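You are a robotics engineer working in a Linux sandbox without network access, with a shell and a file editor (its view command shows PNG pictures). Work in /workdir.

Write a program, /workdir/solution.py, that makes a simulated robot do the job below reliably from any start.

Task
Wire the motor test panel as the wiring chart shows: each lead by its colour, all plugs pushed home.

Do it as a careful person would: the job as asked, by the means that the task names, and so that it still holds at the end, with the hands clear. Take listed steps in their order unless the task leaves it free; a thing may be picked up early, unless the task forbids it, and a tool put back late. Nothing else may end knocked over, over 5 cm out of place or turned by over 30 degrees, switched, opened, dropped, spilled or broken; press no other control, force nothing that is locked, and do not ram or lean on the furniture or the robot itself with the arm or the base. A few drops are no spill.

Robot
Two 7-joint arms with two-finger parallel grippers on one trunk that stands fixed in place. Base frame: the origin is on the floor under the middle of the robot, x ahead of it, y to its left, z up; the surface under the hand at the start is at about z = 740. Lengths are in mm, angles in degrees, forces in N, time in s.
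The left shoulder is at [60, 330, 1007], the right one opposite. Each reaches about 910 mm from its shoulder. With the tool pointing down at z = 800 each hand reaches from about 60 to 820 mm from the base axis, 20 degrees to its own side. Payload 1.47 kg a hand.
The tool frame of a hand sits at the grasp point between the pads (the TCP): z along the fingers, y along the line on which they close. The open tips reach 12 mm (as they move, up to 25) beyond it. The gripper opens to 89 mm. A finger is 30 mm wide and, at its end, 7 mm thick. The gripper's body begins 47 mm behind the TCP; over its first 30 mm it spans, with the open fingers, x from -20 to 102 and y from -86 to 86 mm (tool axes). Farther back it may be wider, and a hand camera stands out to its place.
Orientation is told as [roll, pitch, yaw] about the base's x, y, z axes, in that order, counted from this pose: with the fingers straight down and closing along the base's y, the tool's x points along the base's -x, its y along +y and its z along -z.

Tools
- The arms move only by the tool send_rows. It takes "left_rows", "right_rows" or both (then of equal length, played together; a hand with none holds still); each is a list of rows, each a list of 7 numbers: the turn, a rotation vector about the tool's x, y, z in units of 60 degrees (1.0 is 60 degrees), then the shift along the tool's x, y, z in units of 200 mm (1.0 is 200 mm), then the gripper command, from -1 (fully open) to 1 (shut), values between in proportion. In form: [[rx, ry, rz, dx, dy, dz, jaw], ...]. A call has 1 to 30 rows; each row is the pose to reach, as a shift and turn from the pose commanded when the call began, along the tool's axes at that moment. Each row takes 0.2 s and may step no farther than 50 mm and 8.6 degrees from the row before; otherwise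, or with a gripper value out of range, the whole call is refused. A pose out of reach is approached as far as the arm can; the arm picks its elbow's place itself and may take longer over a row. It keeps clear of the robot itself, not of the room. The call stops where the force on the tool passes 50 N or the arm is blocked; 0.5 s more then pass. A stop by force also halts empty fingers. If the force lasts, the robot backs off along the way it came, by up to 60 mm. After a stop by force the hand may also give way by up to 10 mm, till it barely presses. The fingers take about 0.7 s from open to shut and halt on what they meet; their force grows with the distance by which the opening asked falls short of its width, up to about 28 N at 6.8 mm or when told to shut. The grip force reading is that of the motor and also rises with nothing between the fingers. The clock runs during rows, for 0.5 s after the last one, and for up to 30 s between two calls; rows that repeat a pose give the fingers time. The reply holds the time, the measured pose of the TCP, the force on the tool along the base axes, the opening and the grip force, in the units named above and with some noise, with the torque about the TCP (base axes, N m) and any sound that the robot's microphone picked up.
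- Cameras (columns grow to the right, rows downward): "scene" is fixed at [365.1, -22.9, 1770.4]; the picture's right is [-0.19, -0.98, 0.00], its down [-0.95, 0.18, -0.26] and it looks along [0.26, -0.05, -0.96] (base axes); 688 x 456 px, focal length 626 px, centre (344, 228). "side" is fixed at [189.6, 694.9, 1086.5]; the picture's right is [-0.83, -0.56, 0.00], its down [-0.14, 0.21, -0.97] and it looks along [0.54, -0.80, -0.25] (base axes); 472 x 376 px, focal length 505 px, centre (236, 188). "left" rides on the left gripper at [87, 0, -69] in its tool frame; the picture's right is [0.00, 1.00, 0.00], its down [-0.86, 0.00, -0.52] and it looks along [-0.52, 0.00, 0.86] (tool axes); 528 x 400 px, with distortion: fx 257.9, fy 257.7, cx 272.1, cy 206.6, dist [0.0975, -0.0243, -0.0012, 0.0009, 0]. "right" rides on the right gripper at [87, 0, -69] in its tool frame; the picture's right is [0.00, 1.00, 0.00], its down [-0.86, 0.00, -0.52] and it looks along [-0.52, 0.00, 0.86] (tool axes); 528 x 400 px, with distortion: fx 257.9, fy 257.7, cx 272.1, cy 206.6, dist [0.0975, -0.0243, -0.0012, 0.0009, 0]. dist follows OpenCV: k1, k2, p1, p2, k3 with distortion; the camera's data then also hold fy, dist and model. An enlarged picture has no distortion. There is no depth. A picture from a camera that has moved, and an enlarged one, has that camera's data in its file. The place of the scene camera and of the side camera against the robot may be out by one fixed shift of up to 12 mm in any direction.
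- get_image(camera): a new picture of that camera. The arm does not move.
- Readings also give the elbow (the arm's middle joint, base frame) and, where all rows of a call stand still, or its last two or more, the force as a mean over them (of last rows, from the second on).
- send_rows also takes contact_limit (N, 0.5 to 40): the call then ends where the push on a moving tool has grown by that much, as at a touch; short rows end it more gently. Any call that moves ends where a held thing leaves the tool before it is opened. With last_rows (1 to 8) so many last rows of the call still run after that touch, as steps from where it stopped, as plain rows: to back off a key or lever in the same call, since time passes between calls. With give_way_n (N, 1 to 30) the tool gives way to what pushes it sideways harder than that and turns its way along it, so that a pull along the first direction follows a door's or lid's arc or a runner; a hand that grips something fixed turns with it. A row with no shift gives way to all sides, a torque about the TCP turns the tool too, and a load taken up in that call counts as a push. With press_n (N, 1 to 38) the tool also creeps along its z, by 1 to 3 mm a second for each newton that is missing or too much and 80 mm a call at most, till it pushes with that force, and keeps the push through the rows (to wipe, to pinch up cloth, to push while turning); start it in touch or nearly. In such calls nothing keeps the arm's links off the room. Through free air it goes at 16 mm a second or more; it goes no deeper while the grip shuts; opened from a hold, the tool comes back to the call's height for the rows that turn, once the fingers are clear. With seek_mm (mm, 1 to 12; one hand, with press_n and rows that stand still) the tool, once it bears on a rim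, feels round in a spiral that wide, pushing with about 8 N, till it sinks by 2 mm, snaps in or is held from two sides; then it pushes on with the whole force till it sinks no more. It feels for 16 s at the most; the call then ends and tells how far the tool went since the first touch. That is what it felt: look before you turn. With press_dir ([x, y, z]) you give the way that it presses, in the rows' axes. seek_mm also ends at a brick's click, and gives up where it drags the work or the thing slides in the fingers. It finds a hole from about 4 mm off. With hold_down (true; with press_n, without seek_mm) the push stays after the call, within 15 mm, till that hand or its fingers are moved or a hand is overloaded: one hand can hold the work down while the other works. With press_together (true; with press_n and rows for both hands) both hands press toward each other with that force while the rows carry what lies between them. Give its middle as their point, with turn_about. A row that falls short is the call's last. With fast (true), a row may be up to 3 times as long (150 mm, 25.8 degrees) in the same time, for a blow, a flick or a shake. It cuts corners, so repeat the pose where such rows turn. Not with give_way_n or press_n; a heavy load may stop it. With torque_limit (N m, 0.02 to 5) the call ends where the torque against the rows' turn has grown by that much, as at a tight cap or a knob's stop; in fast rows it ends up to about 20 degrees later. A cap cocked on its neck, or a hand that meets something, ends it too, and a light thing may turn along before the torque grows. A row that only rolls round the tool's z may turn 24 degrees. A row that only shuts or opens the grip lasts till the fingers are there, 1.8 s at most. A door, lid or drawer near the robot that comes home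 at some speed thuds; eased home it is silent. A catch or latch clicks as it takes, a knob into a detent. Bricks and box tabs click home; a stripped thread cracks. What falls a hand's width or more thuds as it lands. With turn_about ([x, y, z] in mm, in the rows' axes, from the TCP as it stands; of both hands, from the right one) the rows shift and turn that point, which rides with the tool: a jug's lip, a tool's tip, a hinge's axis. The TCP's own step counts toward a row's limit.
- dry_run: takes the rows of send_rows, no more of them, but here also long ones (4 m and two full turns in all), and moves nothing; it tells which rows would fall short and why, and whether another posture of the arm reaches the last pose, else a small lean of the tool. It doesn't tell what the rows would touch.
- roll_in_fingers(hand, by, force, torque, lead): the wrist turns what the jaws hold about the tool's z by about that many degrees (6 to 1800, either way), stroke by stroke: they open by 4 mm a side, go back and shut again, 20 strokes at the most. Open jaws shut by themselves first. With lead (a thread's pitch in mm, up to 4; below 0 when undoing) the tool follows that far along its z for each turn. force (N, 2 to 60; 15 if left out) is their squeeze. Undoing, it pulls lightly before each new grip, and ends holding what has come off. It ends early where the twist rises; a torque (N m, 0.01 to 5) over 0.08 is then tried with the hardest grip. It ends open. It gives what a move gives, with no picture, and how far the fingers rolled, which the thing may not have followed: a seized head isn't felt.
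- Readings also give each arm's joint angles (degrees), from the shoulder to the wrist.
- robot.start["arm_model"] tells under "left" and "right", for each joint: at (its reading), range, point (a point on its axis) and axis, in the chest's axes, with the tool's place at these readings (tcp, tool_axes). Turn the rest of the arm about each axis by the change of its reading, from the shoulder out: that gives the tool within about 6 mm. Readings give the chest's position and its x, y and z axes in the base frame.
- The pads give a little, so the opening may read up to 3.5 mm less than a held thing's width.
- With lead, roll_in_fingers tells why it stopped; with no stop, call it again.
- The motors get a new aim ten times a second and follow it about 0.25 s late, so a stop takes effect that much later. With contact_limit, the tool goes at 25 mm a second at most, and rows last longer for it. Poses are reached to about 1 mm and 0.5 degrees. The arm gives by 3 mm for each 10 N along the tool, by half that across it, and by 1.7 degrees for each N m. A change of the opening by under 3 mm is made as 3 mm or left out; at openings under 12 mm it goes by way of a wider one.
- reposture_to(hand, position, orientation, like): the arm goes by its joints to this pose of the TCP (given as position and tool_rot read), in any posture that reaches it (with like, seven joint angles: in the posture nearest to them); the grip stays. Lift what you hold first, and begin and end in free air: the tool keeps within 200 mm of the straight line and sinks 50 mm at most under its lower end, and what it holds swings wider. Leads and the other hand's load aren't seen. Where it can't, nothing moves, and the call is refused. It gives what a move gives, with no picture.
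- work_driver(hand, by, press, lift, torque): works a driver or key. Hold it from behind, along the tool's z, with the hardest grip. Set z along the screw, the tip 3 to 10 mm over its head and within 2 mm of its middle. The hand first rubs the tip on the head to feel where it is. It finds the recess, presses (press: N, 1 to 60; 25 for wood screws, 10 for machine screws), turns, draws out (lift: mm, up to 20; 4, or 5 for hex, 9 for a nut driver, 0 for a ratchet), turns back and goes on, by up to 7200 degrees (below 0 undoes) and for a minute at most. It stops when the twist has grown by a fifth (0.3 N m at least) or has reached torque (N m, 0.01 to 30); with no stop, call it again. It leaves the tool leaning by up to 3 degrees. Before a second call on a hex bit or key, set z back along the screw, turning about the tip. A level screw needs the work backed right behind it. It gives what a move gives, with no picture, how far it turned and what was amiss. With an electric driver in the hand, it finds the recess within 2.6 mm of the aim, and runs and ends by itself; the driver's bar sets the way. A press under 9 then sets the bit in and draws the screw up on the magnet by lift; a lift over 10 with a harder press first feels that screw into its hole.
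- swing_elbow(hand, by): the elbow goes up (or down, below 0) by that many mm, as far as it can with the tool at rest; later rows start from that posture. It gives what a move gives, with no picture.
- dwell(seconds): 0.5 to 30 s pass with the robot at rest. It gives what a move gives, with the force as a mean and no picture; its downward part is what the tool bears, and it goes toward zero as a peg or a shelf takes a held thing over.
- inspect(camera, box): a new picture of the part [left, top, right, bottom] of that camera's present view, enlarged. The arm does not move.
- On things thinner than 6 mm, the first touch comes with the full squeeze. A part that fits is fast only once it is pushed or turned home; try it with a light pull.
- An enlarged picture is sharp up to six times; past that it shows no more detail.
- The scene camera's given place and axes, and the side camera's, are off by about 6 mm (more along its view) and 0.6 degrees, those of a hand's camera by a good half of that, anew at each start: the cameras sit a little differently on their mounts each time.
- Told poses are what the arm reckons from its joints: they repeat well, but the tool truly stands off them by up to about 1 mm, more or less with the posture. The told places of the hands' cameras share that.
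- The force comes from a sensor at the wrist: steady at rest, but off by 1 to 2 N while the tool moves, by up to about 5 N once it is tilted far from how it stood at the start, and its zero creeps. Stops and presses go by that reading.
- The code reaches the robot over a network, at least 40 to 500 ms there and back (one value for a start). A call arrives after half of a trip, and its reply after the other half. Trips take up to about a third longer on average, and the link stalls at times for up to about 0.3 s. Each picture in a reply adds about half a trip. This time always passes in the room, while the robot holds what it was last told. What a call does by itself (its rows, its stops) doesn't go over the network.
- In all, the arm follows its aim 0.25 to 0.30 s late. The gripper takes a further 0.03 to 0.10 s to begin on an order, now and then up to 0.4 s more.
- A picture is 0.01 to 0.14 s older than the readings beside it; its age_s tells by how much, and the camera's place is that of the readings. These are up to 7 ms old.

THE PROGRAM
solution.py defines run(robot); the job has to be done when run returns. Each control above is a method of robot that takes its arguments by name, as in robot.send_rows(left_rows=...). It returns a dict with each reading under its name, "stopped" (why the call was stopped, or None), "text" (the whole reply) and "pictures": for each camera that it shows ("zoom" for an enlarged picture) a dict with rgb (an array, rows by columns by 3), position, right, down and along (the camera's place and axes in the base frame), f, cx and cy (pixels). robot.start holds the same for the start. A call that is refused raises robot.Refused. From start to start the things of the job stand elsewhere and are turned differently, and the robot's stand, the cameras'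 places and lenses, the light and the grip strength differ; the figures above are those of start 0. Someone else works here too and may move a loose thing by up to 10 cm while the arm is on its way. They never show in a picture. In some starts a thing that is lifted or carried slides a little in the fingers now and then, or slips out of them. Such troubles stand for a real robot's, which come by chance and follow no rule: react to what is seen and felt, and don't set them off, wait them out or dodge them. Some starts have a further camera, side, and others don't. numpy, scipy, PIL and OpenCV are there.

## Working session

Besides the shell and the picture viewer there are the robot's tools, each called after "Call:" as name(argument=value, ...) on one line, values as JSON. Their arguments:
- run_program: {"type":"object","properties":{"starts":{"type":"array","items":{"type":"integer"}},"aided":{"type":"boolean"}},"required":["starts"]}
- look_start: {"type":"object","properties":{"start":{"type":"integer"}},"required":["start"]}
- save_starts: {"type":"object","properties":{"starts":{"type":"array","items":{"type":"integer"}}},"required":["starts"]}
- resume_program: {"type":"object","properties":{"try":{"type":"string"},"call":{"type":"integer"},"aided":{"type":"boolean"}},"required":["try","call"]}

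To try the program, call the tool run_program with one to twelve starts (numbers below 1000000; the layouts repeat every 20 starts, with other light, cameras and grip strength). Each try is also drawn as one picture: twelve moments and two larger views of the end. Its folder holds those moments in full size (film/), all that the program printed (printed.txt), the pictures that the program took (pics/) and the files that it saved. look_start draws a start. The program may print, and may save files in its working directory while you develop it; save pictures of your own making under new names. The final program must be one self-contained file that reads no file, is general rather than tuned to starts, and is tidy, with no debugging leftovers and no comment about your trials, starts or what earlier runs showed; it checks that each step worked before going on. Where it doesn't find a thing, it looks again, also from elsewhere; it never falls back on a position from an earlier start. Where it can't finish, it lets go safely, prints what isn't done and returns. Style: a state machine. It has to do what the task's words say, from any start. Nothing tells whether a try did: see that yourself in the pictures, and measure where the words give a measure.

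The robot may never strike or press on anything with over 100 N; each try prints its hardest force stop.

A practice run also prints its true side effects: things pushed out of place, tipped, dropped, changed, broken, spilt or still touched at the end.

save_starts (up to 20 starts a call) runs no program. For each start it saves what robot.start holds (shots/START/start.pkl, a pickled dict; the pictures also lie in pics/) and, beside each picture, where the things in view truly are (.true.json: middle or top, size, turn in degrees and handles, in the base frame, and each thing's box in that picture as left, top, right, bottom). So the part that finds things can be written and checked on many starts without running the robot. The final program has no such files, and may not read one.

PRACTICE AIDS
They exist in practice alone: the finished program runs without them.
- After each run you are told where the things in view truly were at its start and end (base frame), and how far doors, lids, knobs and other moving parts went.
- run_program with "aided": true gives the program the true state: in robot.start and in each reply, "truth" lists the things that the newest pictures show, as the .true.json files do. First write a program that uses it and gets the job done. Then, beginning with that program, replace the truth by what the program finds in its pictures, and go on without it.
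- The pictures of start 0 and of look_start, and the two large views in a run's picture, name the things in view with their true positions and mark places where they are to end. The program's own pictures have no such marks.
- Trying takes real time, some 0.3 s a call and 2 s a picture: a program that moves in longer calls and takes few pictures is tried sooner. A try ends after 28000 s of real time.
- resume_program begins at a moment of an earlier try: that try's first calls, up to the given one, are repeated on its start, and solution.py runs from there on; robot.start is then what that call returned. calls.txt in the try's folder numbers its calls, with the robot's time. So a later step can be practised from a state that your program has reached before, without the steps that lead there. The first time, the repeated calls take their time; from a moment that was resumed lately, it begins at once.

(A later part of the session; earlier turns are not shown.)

```bash
cd /workdir && ls && ls src runs && cat src/a_head.py src/b_motion.py
```

```text
e1.py
e2.py
e3.py
e4.py
e5.py
lib0.py
mont.py
pics
runs
shots
solution.py
src
start0
t1.py
t2.py
t3.out
t3.py
t4.py
t5.py
v
runs:
002_start0
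003_start0
004_start0
005_start0
006_start0
007_start0
008_start0
009_start0

src:
a_head.py
b_motion.py
c_view.py
d_panel.py
dev.py
x_collect.py
"""Wire the motor test panel as its chart shows.

A state machine.  The hand cameras find the panel and the plugs.  A lying plug is taken with
a leaning hand, so that it stands upright once the hand has swung over; a plug that can't be
taken like that is first laid out on the free bench.  Each plug is then felt into its socket
and pushed till it snaps home.  Lengths are in mm, forces in N, angles in degrees (joint
angles in radians).
"""
from dataclasses import dataclass, field

import cv2
import numpy as np
from scipy.optimize import least_squares, minimize
from scipy.spatial.transform import Rotation

# The chart: each lead's two sockets.
WIRING = {
    "red": ("SUPPLY OUT", "FUSE IN"),
    "blue": ("METER IN", "LAMP OUT"),
    "black": ("SUPPLY IN", "MOTOR OUT"),
    "yellow": ("LAMP IN", "FUSE OUT"),
    "green": ("METER OUT", "MOTOR IN"),
}

# The panel, in its own frame: x to the back, y to the left, z = 0 on top of the sockets.
MODULES = {"LAMP": (70.5, 93.0), "SUPPLY": (70.5, 0.0), "METER": (70.5, -93.0),
           "MOTOR": (-27.5, 49.5), "FUSE": (-27.5, -49.5)}
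SOCKETS = {f"{name} {pole}": np.array([x - 21.5, y + dy, 0.0])
           for name, (x, y) in MODULES.items() for pole, dy in (("IN", 21.0), ("OUT", -21.0))}
MODULE_HALF, COLLAR_R, COLLAR_H = 42.0, 7.0, 3.0
BOARD_X, BOARD_Y, BOARD_TOP, BENCH_TOP = (-86.0, 126.0), 148.0, -33.0, -45.0
KNOBS = {"LAMP": (12.0, 24.0), "MOTOR": (4.0, 14.0), "FUSE": (10.0, 11.0)}  # radius, top

# The part of the bench that the arms keep to, in the panel's frame.
FRONT_EDGE, RIGHT_WALL, LEFT_CLUTTER = -340.0, -560.0, 410.0

# A lead; stations along a plug are counted from the tip of its pin.
PIN_END, BODY_END, PLUG_END = 16.0, 44.0, 54.0
PIN_R, BODY_R, CORD_R, CORD_LENGTH = 2.0, 6.0, 2.0, 350.0

# The hand, in the tool frame.
PAD_HALF, PAD_TIP, FULL_GAP = 16.0, 24.7, 88.8
CAMERA_AT = np.array([87.0, 0.0, -69.0])
CAMERA_TILT = 31.0

UP = np.array([0.0, 0.0, 1.0])
HAND_DOWN = np.diag([-1.0, 1.0, -1.0])


def unit(v):
    return v / np.linalg.norm(v, axis=-1, keepdims=True)


def level(heading):
    """The level unit vector with this heading."""
    a = np.radians(heading)
    return np.stack([np.cos(a), np.sin(a), np.zeros_like(a)], -1)


def heading_of(v):
    return float(np.degrees(np.arctan2(v[1], v[0])))


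def wrap(angle):
    return (angle + 180.0) % 360.0 - 180.0


def tool_axes(heading, tilt):
    """Tool axes with the camera's side to this heading and the fingers tilted that way."""
    heading, tilt = np.broadcast_arrays(np.asarray(heading, float), np.radians(tilt))
    out, sin, cos = level(heading), np.sin(tilt)[..., None], np.cos(tilt)[..., None]
    x, z = out * cos + UP * sin, out * sin - UP * cos
    return np.stack([x, np.cross(z, x), z], -1)


def turn(vector):
    """The rotation matrix of a rotation vector in degrees."""
    return Rotation.from_rotvec(vector, degrees=True).as_matrix()


def floats(values):
    return [float(v) for v in values]


class Panel:
    """Where the panel stands."""

    def __init__(self, x, y, z, yaw):
        self.pose = np.array([x, y, z, yaw], float)
        self.origin, self.axes = self.pose[:3], turn([0, 0, yaw])
        self.bench = z + BENCH_TOP

    def to_base(self, points):
        return np.asarray(points, float) @ self.axes.T + self.origin

    def to_own(self, points):
        return (points - self.origin) @ self.axes

    def socket(self, name):
        return self.to_base(SOCKETS[name])


# ---------------------------------------------------------------- arms and obstacles

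class Chain:
    """The kinematics of one arm, for many postures at once."""

    def __init__(self, start, side):
        model = start["arm_model"][side]
        chest, origin = np.array(start["chest axes"]).T, np.array(start["chest position"])
        self.zero = np.radians(model["at"])
        self.low, self.high = np.radians(model["range"]).T
        self.points = np.array(model["point"]) @ chest.T + origin
        self.axes = unit(np.array(model["axis"]) @ chest.T)
        self.tcp = chest @ model["tcp"] + origin
        self.tool = Rotation.from_matrix(chest @ np.array(model["tool_axes"]).T).as_matrix()
        self.skew = np.array([np.cross(np.eye(3), axis) for axis in self.axes])

    def forward(self, q):
        """TCP, tool axes, joint places and joint axes of the postures q."""
        change = np.atleast_2d(q) - self.zero
        n = len(change)
        R, shift = np.tile(np.eye(3), (n, 1, 1)), np.zeros((n, 3))
        places, axes = np.empty((n, 7, 3)), np.empty((n, 7, 3))
        for j, K in enumerate(self.skew):
            places[:, j], axes[:, j] = R @ self.points[j] + shift, R @ self.axes[j]
            angle = change[:, j, None, None]
            R = R @ (np.eye(3) + np.sin(angle) * K + (1 - np.cos(angle)) * (K @ K))
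            shift = places[:, j] - R @ self.points[j]
        return R @ self.tcp + shift, R @ self.tool, places, axes

    def solve(self, p, R, q, rounds=40, ease=0.0):
        """Postures near q for the poses p, R, and which of them get there.

        With ease, the spare joint motion lifts the elbow and leaves the joints' ends."""
        q = np.array(np.atleast_2d(q), float)
        low, high = self.low + 0.1, self.high - 0.1
        for k in range(rounds + 1):
            tcp, tool, places, axes = self.forward(q)
            miss = np.hstack([(p - tcp) / 300,
                              Rotation.from_matrix(R @ tool.transpose(0, 2, 1)).as_rotvec()])
            if k == rounds:
                return q, np.linalg.norm(miss, axis=1) < 3e-3
            J = np.concatenate([np.cross(axes, tcp[:, None] - places) / 300, axes], 2)
            wish = np.zeros_like(q)
            if ease and k < rounds - 2:
                wish = np.maximum(0, low + 0.6 - q) - np.maximum(0, q - high + 0.6)
                lift = np.cross(axes[:, :3], places[:, 3:4] - places[:, :3])[:, :, 2] / 300
                sag = np.clip((places[:, 0, 2] + 200 - places[:, 3, 2]) / 300, 0, 1)
                wish[:, :3] += lift * sag[:, None]
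                wish *= ease
            rest = miss - np.einsum("nji,nj->ni", J, wish)
            gain = np.linalg.solve(J.transpose(0, 2, 1) @ J + 5e-4 * np.eye(6), rest[..., None])
            step = wish + (J @ gain)[..., 0]
            step *= np.minimum(1, 0.4 / (np.abs(step).max(1) + 1e-9))[:, None]
            q = np.clip(q + step, low, high)

    def strain(self, q):
        """How awkward postures are: joints near their ends, a low elbow, a stretched arm."""
        q = np.atleast_2d(q)
        places = self.forward(q)[2]
        room = np.degrees(np.minimum(q - self.low, self.high - q))
        reach = np.linalg.norm(places[:, 5] - places[:, 0], axis=1)
        return ((np.maximum(0, 28 - room) / 12) ** 2).sum(1) \
            + (np.maximum(0, places[:, 0, 2] + 140 - places[:, 3, 2]) / 90) ** 2 \
            + (np.maximum(0, reach - 620) / 15) ** 2

    def balls(self, places):
        """Balls that cover the arm between shoulder and wrist."""
        shoulder, elbow, wrist = places[:, 0:1], places[:, 3:4], places[:, 5:6]
        upper = shoulder + np.array([0.65, 1.0])[:, None] * (elbow - shoulder)
        fore = elbow + np.array([0.25, 0.5, 0.75, 1.0])[:, None] * (wrist - elbow)
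        return np.concatenate([upper, fore], 1), np.array([75.0, 70, 75, 75, 65, 58])


def finger_balls(gap):
    """Small balls along the rims of the finger tips: x, y, z and radius in the tool frame."""
    tip = PAD_TIP - 13.0 * (gap / FULL_GAP) ** 3
    rim = [(x, tip - 3.5) for x in (-12.5, -6, 0, 6, 12.5)]
    rim += [(x, tip - back) for x in (-12.5, 12.5) for back in (11, 20, 32)]
    balls = [(x, s * (gap / 2 + 3.5), z, 3.5) for x, z in rim for s in (-1, 1)]
    balls += [(0, s * (gap / 2 + 6.5), tip - back, 7.5) for back in (21, 34) for s in (-1, 1)]
    return np.array(balls)


def body_balls(gap):
    """Balls that cover the gripper's body, its linkage, its camera and the flange."""
    paired = [(0, gap / 2 + 14, -26, 15), (0, 47 + gap / 3, -58, 13), (0, 26, -70, 29),
              (0, 22, -105, 34), (0, 14, -140, 40), (-45, 9, -96, 17), (-45, 9, -117, 17)]
    single = [(93, 0, -86, 20), (70, 0, -105, 8), (50, 0, -118, 8),
              (0, 0, -180, 41), (0, 0, -220, 41), (0, 0, -255, 43)]
    return np.array([(x, s * y, z, r) for x, y, z, r in paired for s in (-1, 1)] + single, float)


def box_distance(points, boxes):
    """The distance from points to the nearest of some boxes (low corner, high corner)."""
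    best = np.full(points.shape[:-1], np.inf)
    for low, high in boxes:
        out = np.maximum(np.asarray(low) - points, points - np.asarray(high))
        inside = np.minimum(out.max(-1), 0)
        best = np.minimum(best, np.sqrt((np.maximum(out, 0) ** 2).sum(-1)) + inside)
    return best


class Room:
    """What the arms have to keep clear of."""

    def __init__(self, panel, filled=()):
        self.panel, self.filled = panel, list(filled)
        h = MODULE_HALF
        self.low = [((BOARD_X[0], -BOARD_Y, -99), (BOARD_X[1], BOARD_Y, BOARD_TOP))]
        self.low += [((x - h, y - h, -99), (x + h, y + h, -COLLAR_H)) for x, y in MODULES.values()]
        for name, (r, top) in KNOBS.items():
            x, y = MODULES[name]
            self.low.append(((x + 23 - r, y - r, -9), (x + 23 + r, y + r, top)))
        self.cords = []
        for name in self.filled:
            at = SOCKETS[name]
            self.low.append((at - [7, 7, 5], at + [7, 7, PLUG_END - PIN_END + 6]))
            self.cords.append((at - [35, 35, 0], at + [35, 35, 80]))
        self.tall = [((-2000, -2000, -999), (2000, RIGHT_WALL, 2000)),
                     ((-150, LEFT_CLUTTER, -99), (40, 2000, BENCH_TOP + 45)),
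                     ((-200, LEFT_CLUTTER + 140, -99), (40, 2000, BENCH_TOP + 260)),
                     ((40, LEFT_CLUTTER + 20, -99), (2000, 2000, BENCH_TOP + 340))]

    def distance(self, points):
        """From points in the base frame to everything solid but the bench top."""
        own = self.panel.to_own(points)
        x, y, z = own[..., 0], own[..., 1], own[..., 2] - BENCH_TOP
        chart = np.maximum.reduce([0.906 * (BOARD_X[1] - x) + 0.423 * z, z - 290,
                                   -270 - y, y - 370])
        best = np.minimum(chart, box_distance(own, self.tall))
        near = (z < 190) & (np.abs(x) < 230) & (np.abs(y) < 260)
        best[near] = np.minimum(best[near], box_distance(own[near], self.low))
        return best

    def ball_room(self, p, R, balls, bench=True):
        """The least clearance of balls that ride with tools at the poses p, R."""
        points = p[:, None] + balls[:, :3] @ R.transpose(0, 2, 1)
        gaps = self.distance(points)
        if bench:
            gaps = np.minimum(gaps, points[..., 2] - self.panel.bench)
        return (gaps - balls[:, 3]).min(1)

    def among_cords(self, p, R, balls):
        """How deep such balls reach in among the cords that arch over the plugs."""
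        if not self.cords:
            return np.zeros(len(p))
        points = self.panel.to_own(p[:, None] + balls[:, :3] @ R.transpose(0, 2, 1))
        return np.maximum(0, balls[:, 3] - box_distance(points, self.cords)).max(1)


class Arm:
    """One arm of the robot: its readings, its moves and the planning of its postures."""

    def __init__(self, link, side):
        self.link, self.side = link, side
        self.sign = 1 if side == "left" else -1
        self.chain = Chain(link.last, side)
        self.random = np.random.default_rng(1)
        self.jaw, self.other = -1.0, None
        self.mount = np.zeros(6)  # how the camera sits off its told place: shift, turn

    # Readings

    def read(self, name):
        return np.array(self.link.last[f"{self.side}_{name}"], float)

    @property
    def pose(self):
        rot = Rotation.from_euler("xyz", self.read("tool_rot"), degrees=True).as_matrix()
        return self.read("position"), rot @ HAND_DOWN

    @property
    def joints(self):
        return np.radians(self.read("joint angles"))

    @property
    def gap(self):
        return float(self.read("finger_gap"))

    @property
    def force(self):
        steady = f"{self.side}_mean force" in self.link.last
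        return self.read("mean force" if steady else "ft_force")

    # Moves

    def shift(self, by, spin=(0, 0, 0), step=25.0, rest=2, **options):
        """Move the commanded pose by a shift and a turn (base axes); True if not stopped."""
        R = self.pose[1]
        by, spin = R.T @ np.asarray(by, float), R.T @ np.asarray(spin, float)
        n = int(np.ceil(max(np.linalg.norm(by) / step, np.linalg.norm(spin) / 6, 1)))
        n = min(n, 30 - rest)
        rows = [floats([*spin * k / n / 60, *by * k / n / 200, self.jaw]) for k in range(1, n + 1)]
        reply = self.link.call("send_rows", **{f"{self.side}_rows": rows + rows[-1:] * rest},
                               **options)
        return not reply["stopped"]

    def move(self, p, R=None, **options):
        """Go straight to a pose; True if not stopped."""
        here, axes = self.pose
        spin = np.zeros(3) if R is None else \
            Rotation.from_matrix(R @ axes.T).as_rotvec(degrees=True)
        return self.shift(p - here, spin, **options)

    def set_gap(self, gap):
        self.jaw = float(np.clip(1 - 2 * gap / FULL_GAP, -1, 1))
        self.shift(np.zeros(3), rest=1)

    def repose(self, q, p=None, R=None):
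        """Go by the joints to the posture q (to the pose p, R, if given)."""
        if p is None:
            p, R = (part[0] for part in self.chain.forward(q)[:2])
        angles = Rotation.from_matrix(R @ HAND_DOWN).as_euler("xyz", degrees=True)
        try:
            reply = self.link.call("reposture_to", hand=self.side, position=floats(p),
                                   orientation=floats(angles), like=floats(np.degrees(q)))
        except self.link.robot.Refused:
            return False
        return not reply["stopped"] and np.linalg.norm(self.pose[0] - p) < 10

    # Planning

    def all_balls(self, q, gap):
        """Balls over the whole arm and hand in the postures q: their places and radii."""
        p, R, places, _ = self.chain.forward(q)
        hand = np.vstack([body_balls(gap), [(0, s * (gap / 2 + 6), 4, 24) for s in (-1, 1)]])
        links, radii = self.chain.balls(places)
        return (np.concatenate([links, p[:, None] + hand[:, :3] @ R.transpose(0, 2, 1)], 1),
                np.concatenate([radii, hand[:, 3]]))

    def arm_room(self, room, q):
        """Clearance of the arm from the room, and of arm and hand from the rest of the robot."""
        points, radii = self.all_balls(q, 40.0)
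        links = points[:, :6]
        gaps = np.minimum(room.distance(links), links[..., 2] - room.panel.bench) - radii[:6]
        theirs, their_radii = self.other.all_balls(self.other.joints, self.other.gap)
        solid, solid_radii = list(theirs[0, ::2]), list(their_radii[::2] + 15)
        for arm in (self, self.other):
            solid += [arm.chain.points[0] - [0, 0, down] for down in (0, 110, 220)]
            solid_radii += [75.0] * 3
        apart = np.linalg.norm(points[:, 2::2, None] - np.array(solid), axis=-1) \
            - radii[2::2, None] - np.array(solid_radii)
        return np.minimum(gaps.min(1), apart.min((1, 2)) - 15)

    def postures(self, room, p, R, seeds=40):
        """Free postures for the poses p, R: which pose each is for, the posture, its cost."""
        p, R = np.reshape(p, (-1, 3)), np.reshape(R, (-1, 3, 3))
        which = np.repeat(np.arange(len(p)), seeds)
        q = self.random.uniform(self.chain.low, self.chain.high, (len(which), 7))
        near = np.arange(len(q)) % 3 == 0
        q[near] = self.joints + self.random.normal(0, 0.4, (near.sum(), 7))
        q[::seeds] = self.joints
        q, _ = self.chain.solve(p[which], R[which], q, 22)
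        q, reached = self.chain.solve(p[which], R[which], q, 14, ease=0.3)
        which, q = which[reached], q[reached]
        if not len(q):
            return which, q, np.zeros(0)
        clear = self.arm_room(room, q)
        cost = self.chain.strain(q) + (np.maximum(0, 70 - clear) / 30) ** 2
        return which[clear > 20], q[clear > 20], cost[clear > 20]

    def way_costs(self, room, starts, ends):
        """The costs of going straight by the joints; infinite where that isn't free."""
        starts, ends = np.broadcast_arrays(np.atleast_2d(starts), np.atleast_2d(ends))
        n = int(np.clip(np.abs(ends - starts).max() / 0.12, 6, 30))
        q = starts[:, None] + np.linspace(0, 1, n)[:, None] * (ends - starts)[:, None]
        q = q.reshape(-1, 7)
        p, R = self.chain.forward(q)[:2]
        hand = np.vstack([body_balls(self.gap), finger_balls(self.gap)[::3]])
        clear = np.minimum(room.ball_room(p, R, hand), self.arm_room(room, q) + 20).reshape(-1, n)
        needed = np.minimum(40, np.minimum(clear[:, 0], clear[:, -1]) - 4)
        cords = room.among_cords(p, R, hand + [0, 0, 0, 25]).reshape(-1, n).max(1)
        cost = np.abs(ends - starts).max(1) * 0.6 + np.linalg.norm(ends - starts, axis=1) * 0.3
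        return np.where(clear.min(1) >= needed, cost + cords / 8, np.inf)

    def route(self, room, goals, costs):
        """The best of some goal postures (its index) and the postures on the way there."""
        here = self.joints
        order = np.argsort(costs + 0.6 * np.abs(goals - here).max(1))[:14]
        total = costs[order] + self.way_costs(room, here, goals[order])
        least = (costs[order] + 1.2 * np.abs(goals[order] - here).max(1)).min()
        if total.min() < least + 1.5:
            return order[total.argmin()], [goals[order[total.argmin()]]]
        best, answer = total.min(), (order[total.argmin()], [goals[order[total.argmin()]]])
        for k in order[:4]:
            share = self.random.uniform(0.15, 0.85, (60, 1))
            via = here + share * (goals[k] - here) + self.random.normal(0, 0.45, (60, 7))
            via = np.clip(via, self.chain.low + 0.15, self.chain.high - 0.15)
            via = via[self.chain.forward(via)[0][:, 2] > room.panel.bench + 180]
            via = via[self.arm_room(room, via) > 25][:20] if len(via) else via
            if len(via):
                cost = costs[k] + 0.5 + self.way_costs(room, here, via) \
                    + self.way_costs(room, via, goals[k])
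                if cost.min() < best:
                    best, answer = cost.min(), (k, [via[cost.argmin()], goals[k]])
        return answer if np.isfinite(best) else (None, [])

    def follow(self, way, p=None, R=None):
        """Go through postures, in pieces short enough to stay on the planned way."""
        for k, goal in enumerate(way):
            start = self.joints
            pieces = max(1, int(np.ceil(np.abs(goal - start).max() / 1.7)))
            for piece in range(1, pieces + 1):
                last = piece == pieces and k == len(way) - 1
                q = start + (goal - start) * piece / pieces
                if not (self.repose(q, p, R) if last else self.repose(q)):
                    return False
        return True

    def go(self, room, p, R, extra=0.0):
        """Take the empty hand to the best of some poses; False if none can be reached."""
        p, R = np.reshape(p, (-1, 3)), np.reshape(R, (-1, 3, 3))
        extra = np.broadcast_to(extra, len(p))
        hand = np.vstack([body_balls(self.gap), finger_balls(self.gap)])
        free = np.flatnonzero(room.ball_room(p, R, hand) > 25)
        for _ in range(3 if len(free) else 0):
            which, q, cost = self.postures(room, p[free], R[free], max(12, 120 // len(free)))
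            if not len(q):
                return False
            k, way = self.route(room, q, cost + extra[free[which]])
            if way and self.follow(way, p[free[which[k]]], R[free[which[k]]]):
                return True
        return False

    def park(self, room):
        """Stand high up on the own side, out of the other arm's way."""
        spot = self.chain.points[0] + [250, self.sign * 30, 50]
        if np.linalg.norm(self.pose[0] - spot) < 5:
            return True
        headings = self.sign * np.array([0.0, 45, 90, 135, -45, -90])
        return self.go(room, np.tile(spot, (6, 1)), tool_axes(headings, 0))

    def look_at(self, room, target, distance, headings=range(0, 360, 30), slants=(0,)):
        """Aim the camera at a point from that far; slant is the view's angle to the vertical."""
        options = np.array([(h, s) for s in slants for h in headings], float)
        R = tool_axes(options[:, 0], CAMERA_TILT - options[:, 1])
        along = R @ [-np.sin(np.radians(CAMERA_TILT)), 0, np.cos(np.radians(CAMERA_TILT))]
        p = target - along * distance - R @ CAMERA_AT
        return self.go(room, p, R, np.abs(options[:, 1] - slants[0]) / 12)


class Link:
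    """The calls to the robot, and its latest readings."""

    def __init__(self, robot):
        self.robot, self.last, self.heard = robot, robot.start, ""

    def call(self, name, **arguments):
        self.last = getattr(self.robot, name)(**arguments)
        self.heard += "".join(line for line in self.last["text"].splitlines()
                              if line.startswith("heard"))
        return self.last
```

```bash
cd /workdir && cat src/c_view.py src/d_panel.py src/dev.py src/x_collect.py mont.py
```

```text
# ---------------------------------------------------------------- cameras

class View:
    """A picture with its camera's place."""

    def __init__(self, picture, mount=None):
        self.rgb = picture.get("rgb")
        self.told_place = np.array(picture["position"], float)
        self.told_axes = np.column_stack([picture[k] for k in ("right", "down", "along")])
        self.focal = np.array([picture["f"], picture.get("fy", picture["f"])])
        self.centre = np.array([picture["cx"], picture["cy"]]) - 0.5
        self.radial = picture["dist"][:2] if "dist" in picture else (0.0, 0.0)
        self.remount(np.zeros(6) if mount is None else mount)

    def remount(self, mount):
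        self.place = self.told_place + self.told_axes @ mount[:3]
        self.axes = self.told_axes @ turn(mount[3:])

    def project(self, points):
        own = (np.asarray(points, float) - self.place) @ self.axes
        flat = own[..., :2] / np.maximum(own[..., 2:], 1.0)
        r2 = np.minimum((flat ** 2).sum(-1, keepdims=True), 2.5)
        return flat * (1 + self.radial[0] * r2 + self.radial[1] * r2 ** 2) * self.focal + self.centre

    def sees(self, points, border=0):
        uv = self.project(points)
        return ((uv >= border) & (uv <= np.array(self.rgb.shape[1::-1]) - 1 - border)).all(-1)

    def sample(self, image, points):
        """An image of this view at some points (an array of rows by columns by 3)."""
        uv = np.clip(self.project(points), -9, 9999).astype(np.float32)
        return cv2.remap(image, uv[..., 0], uv[..., 1], cv2.INTER_LINEAR)


def plane_grid(centre, half, step):
    """Level points about a centre; the rows go along x and the columns along y."""
    xs, ys = (np.arange(-h, h + step / 2, step) for h in np.broadcast_to(half, 2))
    return centre + np.stack(np.broadcast_arrays(xs[:, None], ys[None], 0.0), -1)


class Eye:
    """The camera on a hand."""

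    def __init__(self, arm):
        self.arm, self.link = arm, arm.link
        picture = self.link.call("get_image", camera=arm.side)["pictures"][arm.side]
        self.size = np.array(picture["rgb"].shape[1::-1], float)
        self.lens = View(picture)
        p, R = arm.pose
        self.offset, self.attitude = R.T @ (self.lens.told_place - p), R.T @ self.lens.told_axes

    def shoot(self, points=None, zoom=6.0):
        """An enlarged picture that holds these points, or the whole view."""
        low, high = np.zeros(2), self.size
        p, R = self.arm.pose
        if points is not None:
            self.lens.told_place, self.lens.told_axes = p + R @ self.offset, R @ self.attitude
            self.lens.remount(self.arm.mount)
            uv = np.clip(self.lens.project(np.reshape(points, (-1, 3))), 0, self.size)
            share = np.clip((np.ptp(uv, axis=0) / self.size).max(), 1 / zoom, 1)
            half = self.size * share / 2
            middle = np.clip((uv.min(0) + uv.max(0)) / 2, half, self.size - half)
            low, high = middle - half, middle + half
        box = [int(round(v)) for v in (*low, *high)]
        reply = self.link.robot.inspect(camera=self.arm.side, box=box)
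        view = View(reply["pictures"]["zoom"], self.arm.mount)
        view.side, view.tool, view.gap = self.arm.side, (p, R), self.arm.gap
        return view


def panel_pattern(step, yaw):
    """Two kernels that answer to the panel's white faces and to its red collars."""
    own = plane_grid(np.zeros(3), (160, 180), step) @ turn([0, 0, yaw])
    edge = np.min([np.abs(own[..., :2] - at).max(-1) for at in MODULES.values()], 0)
    red = np.min([np.linalg.norm(own - at, axis=-1)
                  for name, at in SOCKETS.items() if name.endswith("OUT")], 0)

    def kernel(inside, around):
        return (inside / inside.sum() - around / around.sum()).astype(np.float32)

    return (kernel(edge < MODULE_HALF - 3, (edge > MODULE_HALF) & (edge < MODULE_HALF + 9)),
            kernel(red < COLLAR_R, (red > COLLAR_R + 3) & (red < COLLAR_R + 9)))


def find_panel(views, bench=740.0):
    """Roughly where the panel stands, from the best of some views, and how well it matched."""
    step, z = 3.0, bench - BENCH_TOP
    grid = plane_grid(np.array([570.0, 0.0, z - COLLAR_H]), (390, 540), step)
    maps = []
    for view in views:
        rgb = view.sample(cv2.GaussianBlur(view.rgb, (0, 0), 0.7), grid).astype(np.float32) + 8
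        white = np.minimum(rgb.min(-1) / np.percentile(view.rgb.min(-1), 98), 1)
        red = np.clip(np.log(rgb[..., 0] / rgb[..., 1:].max(-1)) / 0.5 - 0.3, 0, 1)
        maps.append((white.astype(np.float32), red))
    best, pose = 0.0, None
    for yaw in np.arange(-30.0, 31.0, 3.0):
        kernels = panel_pattern(step, yaw)
        for pair in maps:
            faces, collars = (np.maximum(cv2.filter2D(m, -1, k, borderType=cv2.BORDER_CONSTANT), 0)
                              for m, k in zip(pair, kernels))
            score = np.sqrt(faces * collars)
            at = np.unravel_index(score.argmax(), score.shape)
            if score[at] > best:
                best, pose = float(score[at]), (*grid[at][:2], z, yaw)
    return (Panel(*pose) if pose else None), best




# ======== DEV ========
import pickle as _pk, time as _tm
np.set_printoptions(precision=1, suppress=True, linewidth=200)
class Spy:
    """Logs calls, keeps pictures (as jpg-free png are in pics/) with readings and truth."""
    def __init__(s, robot):
        s._r=robot; s.start=dict(robot.start); s.Refused=robot.Refused; s.last=robot.start; s.n=0; s.shots=[]; s.tag=''; s.log=open('log.txt','w'); s.t0=_tm.time(); s.truth=None
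    def __getattr__(s, name):
        def f(**k):
            try: r=getattr(s._r,name)(**k)
            except s._r.Refused as e:
                s.log.write(f'   REFUSED {name} {e}\n'); s.log.flush(); print('   REFUSED',name,str(e)[:200]); raise
            s.n+=1
            if 'truth' in r: s.truth=r['truth']
            if name in('inspect','get_image'):
                pic=dict(list(r['pictures'].values())[0]); rgb=pic.pop('rgb')
                pic['png']=cv2.imencode('.jpg',rgb[:,:,::-1],[1,97])[1].tobytes()
                pic.update(n=s.n,tag=s.tag,cam=k['camera'],read={a:b for a,b in s.last.items() if a not in('pictures','truth','text','arm_model')},truth=r.get('truth'),extra=dict(SPY_EXTRA))
                with open('shots.pk','ab') as o: _pk.dump(pic,o)
                s.log.write(f'{s.n} {name} {k} [{s.tag}]\n')
                if name=='get_image' and 'left_position' not in r: r={**s.last,**r}
            else:
                s.last=r
                h=k.get('hand') or ('left' if 'left_rows' in k else 'right')
                ex=[x[:110] for x in r['text'].split('\n') if not x.startswith(('left_','right_','time','chest','left joints','right joints'))]
                o={a:b for a,b in k.items() if a not in('left_rows','right_rows','hand','position','orientation','like')}
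                lk=' like_err %.0f'%np.abs(np.array(k['like'])-r[h+'_joint angles']).max() if 'like' in k else ''
                s.log.write(f"{s.n} t={r['time']} {name[:4]} {h[0]} {r[h+'_position']} {r[h+'_tool_rot']} F{np.array(r.get(h+'_mean force',r[h+'_ft_force']))} g{r[h+'_finger_gap']} q{np.round(r[h+'_joint angles']).astype(int)} el{np.round(r[h+'_elbow']).astype(int)}{lk} {o or ''} {ex or ''}\n")
            s.log.flush()
            return r
        return f
SPY_EXTRA={}
def run(robot):
    robot=Spy(robot); link=Link(robot)
    L,Rr=Arm(link,'left'),Arm(link,'right'); L.other,Rr.other=Rr,L
    T={}
    for t in robot.start['truth']: T.setdefault(t['name'],[]).append(t['centre'])
    eyes={a.side:Eye(a) for a in(L,Rr)}
    panel=find_panel([View(p) for p in robot.start['pictures'].values()])[0]; print(panel.pose)
    room=Room(panel); L.park(room); Rr.park(room)
    corners=panel.to_base([[x,y,0] for x in(-65,65) for y in(-128,128)])
    for arm in(L,Rr):
        sg=arm.sign
        for hs,sl,d in[((60,90,120),(0,10),270),((-60,-90,-120),(0,10),270),((150,180,210),(50,40),300),((0,30,-30),(-25,-15),270),((120,90),(45,35),300)]:
            t=_tm.time(); ok=arm.look_at(room,panel.origin,d,[sg*h for h in hs],sl); print(arm.side,hs,sl,ok,round(_tm.time()-t,1))
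            if ok: robot.tag='panel'; eyes[arm.side].shoot(corners)
        for k,(tg,hs) in enumerate([([-80,sg*230,-39],range(0,360,30)),([-130,sg*200,-39],None)]):
            if hs is None:
                h0=heading_of(arm.pose[1][:,0]); hs=[h0+90,h0-90]
            ok=arm.look_at(room,panel.to_base(tg),330-k*60,hs,(k*20,10)); print('wide',ok)
            if not ok: continue
            robot.tag='wide'; v=eyes[arm.side].shoot()
            for t in robot.truth:
                if t['name'].endswith('plug') and v.sees(t['centre'],20) and sg*(t['centre'][1]-panel.origin[1])>0:
                    robot.tag='plug'; SPY_EXTRA['t']=t
                    eyes[arm.side].shoot(np.array(t['centre'])+[[45,45,0],[-45,-45,0],[45,-45,0],[-45,45,0]])
        arm.park(room)
import sys,cv2,numpy as np,os
def mont(out,files,cols=3,scale=1.0):
    ims=[cv2.imread(f) if isinstance(f,str) else f for f in files]
    H=max(i.shape[0] for i in ims);W=max(i.shape[1] for i in ims)
    rows=(len(ims)+cols-1)//cols
    M=np.zeros((rows*H,cols*W,3),np.uint8)
    for k,i in enumerate(ims):
        r,c=divmod(k,cols); M[r*H:r*H+i.shape[0],c*W:c*W+i.shape[1]]=i
        if isinstance(files[k],str): cv2.putText(M,os.path.basename(files[k])[:-4],(c*W+5,r*H+18),0,0.55,(255,0,255),1)
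    if scale!=1: M=cv2.resize(M,None,fx=scale,fy=scale,interpolation=cv2.INTER_AREA if scale<1 else cv2.INTER_CUBIC)
    cv2.imwrite(out,M)
if __name__=='__main__':
    mont('v/m.png',sys.argv[3:],int(sys.argv[1]),float(sys.argv[2]))
```

View /workdir/start0/pics/000_scene.png

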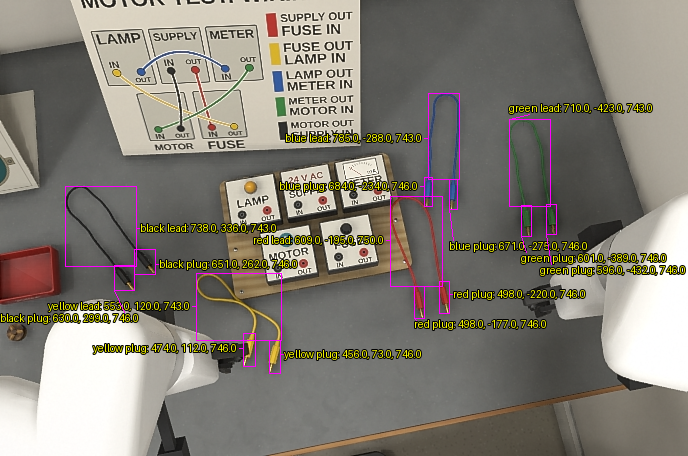

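```bash
cd /workdir && sed -i 's/picture = self.link.call("get_image", camera=arm.side)/picture = self.link.robot.get_image(camera=arm.side)/' src/c_view.py && cat src/{a_head,b_motion,c_view,d_panel,dev,x_collect}.py > solution.py && python3 -c "import solution"
```

```text
(no output)
```

Call:
run_program(starts=[0,8], aided=true)

```text
start 0: the program ran to its end; ended at 67 s after 62 calls; force stops 0; side effects: none; picture: runs/010_start0/film.png
truly, at the start (base frame, mm): red lead middle [609.0, -195.0, 750.0]; red plug middle [498.0, -177.0, 746.0], turned -90.0 degrees; red plug middle [498.0, -220.0, 746.0], turned -90.0 degrees; yellow lead middle [553.0, 120.0, 743.0]; yellow plug middle [474.0, 112.0, 746.0], turned -114.0 degrees; yellow plug middle [456.0, 73.0, 746.0], turned -114.0 degrees; blue lead middle [785.0, -288.0, 743.0]; blue plug middle [684.0, -234.0, 746.0], turned -107.0 degrees; blue plug middle [671.0, -275.0, 746.0], turned -107.0 degrees; green lead middle [710.0, -423.0, 743.0]; green plug middle [601.0, -389.0, 746.0], turned -96.0 degrees; green plug middle [596.0, -432.0, 746.0], turned -96.0 degrees; black lead middle [738.0, 336.0, 743.0]; black plug middle [630.0, 299.0, 746.0], turned -60.0 degrees; black plug middle [651.0, 262.0, 746.0], turned -60.0 degrees
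truly, at the end (base frame, mm): red lead middle [609.0, -195.0, 750.0]; red plug middle [498.0, -177.0, 746.0], turned -90.0 degrees; red plug middle [498.0, -220.0, 746.0], turned -90.0 degrees; yellow lead middle [553.0, 120.0, 743.0]; yellow plug middle [474.0, 112.0, 746.0], turned -114.0 degrees; yellow plug middle [456.0, 73.0, 746.0], turned -114.0 degrees; blue lead middle [785.0, -288.0, 743.0]; blue plug middle [684.0, -234.0, 746.0], turned -107.0 degrees; blue plug middle [671.0, -275.0, 746.0], turned -107.0 degrees; green lead middle [710.0, -423.0, 743.0]; green plug middle [601.0, -389.0, 746.0], turned -96.0 degrees; green plug middle [596.0, -432.0, 746.0], turned -96.0 degrees; black lead middle [738.0, 336.0, 743.0]; black plug middle [630.0, 299.0, 746.0], turned -60.0 degrees; black plug middle [651.0, 262.0, 746.0], turned -60.0 degrees; melted brown coupler middle [572.0, 480.0, 747.0], turned -90.0 degrees
[636. -27. 785.   0.]
left (60, 90, 120) (0, 10) True 3.3
left (-60, -90, -120) (0, 10) True 2.6
left (150, 180, 210) (50, 40) True 1.1
left (0, 30, -30) (-25, -15) True 2.3
left (120, 90) (45, 35) True 2.7
wide True
wide True
right (60, 90, 120) (0, 10) True 2.2
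right (-60, -90, -120) (0, 10) True 2.9
right (150, 180, 210) (50, 40) True 1.1
right (0, 30, -30) (-25, -15) True 1.7
right (120, 90) (45, 35) True 2.5
wide True
wide True

start 8: the program ran to its end; ended at 73 s after 63 calls; force stops 0; side effects: none; picture: runs/010_start8/film.png
truly, at the start (base frame, mm): red lead middle [474.0, -169.0, 744.0]; red plug middle [364.0, -133.0, 746.0], turned -75.0 degrees; red plug middle [374.0, -175.0, 746.0], turned -75.0 degrees; yellow lead middle [486.0, 85.0, 778.0]; yellow plug middle [395.0, 136.0, 746.0], turned -109.0 degrees; yellow plug middle [381.0, 95.0, 746.0], turned -109.0 degrees; blue lead middle [604.0, -160.0, 743.0]; blue plug middle [490.0, -146.0, 746.0], turned -87.0 degrees; blue plug middle [492.0, -189.0, 746.0], turned -86.0 degrees; green lead middle [557.0, -228.0, 743.0]; green plug middle [443.0, -240.0, 746.0], turned -73.0 degrees; green plug middle [456.0, -281.0, 746.0], turned -73.0 degrees; black lead middle [560.0, 248.0, 743.0]; black plug middle [447.0, 225.0, 746.0], turned -68.0 degrees; black plug middle [463.0, 186.0, 746.0], turned -68.0 degrees
truly, at the end (base frame, mm): red lead middle [474.0, -169.0, 744.0]; red plug middle [364.0, -133.0, 746.0], turned -75.0 degrees; red plug middle [374.0, -175.0, 746.0], turned -75.0 degrees; yellow lead middle [486.0, 85.0, 778.0]; yellow plug middle [395.0, 136.0, 746.0], turned -109.0 degrees; yellow plug middle [381.0, 95.0, 746.0], turned -109.0 degrees; blue lead middle [604.0, -160.0, 743.0]; blue plug middle [490.0, -146.0, 746.0], turned -87.0 degrees; blue plug middle [492.0, -189.0, 746.0], turned -86.0 degrees; green lead middle [557.0, -228.0, 743.0]; green plug middle [443.0, -240.0, 746.0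], turned -73.0 degrees; green plug middle [456.0, -281.0, 746.0], turned -73.0 degrees; black lead middle [560.0, 248.0, 743.0]; black plug middle [447.0, 225.0, 746.0], turned -68.0 degrees; black plug middle [463.0, 186.0, 746.0], turned -68.0 degrees; melted brown coupler middle [472.0, 530.0, 747.0], turned -90.0 degrees
[546.  27. 785.   0.]
left (60, 90, 120) (0, 10) True 3.3
left (-60, -90, -120) (0, 10) True 2.8
left (150, 180, 210) (50, 40) True 1.1
left (0, 30, -30) (-25, -15) True 2.6
left (120, 90) (45, 35) True 1.6
wide True
wide True
right (60, 90, 120) (0, 10) True 3.4
right (-60, -90, -120) (0, 10) True 2.9
right (150, 180, 210) (50, 40) True 1.5
right (0, 30, -30) (-25, -15) True 2.5
right (120, 90) (45, 35) True 2.6
wide True
wide True
```

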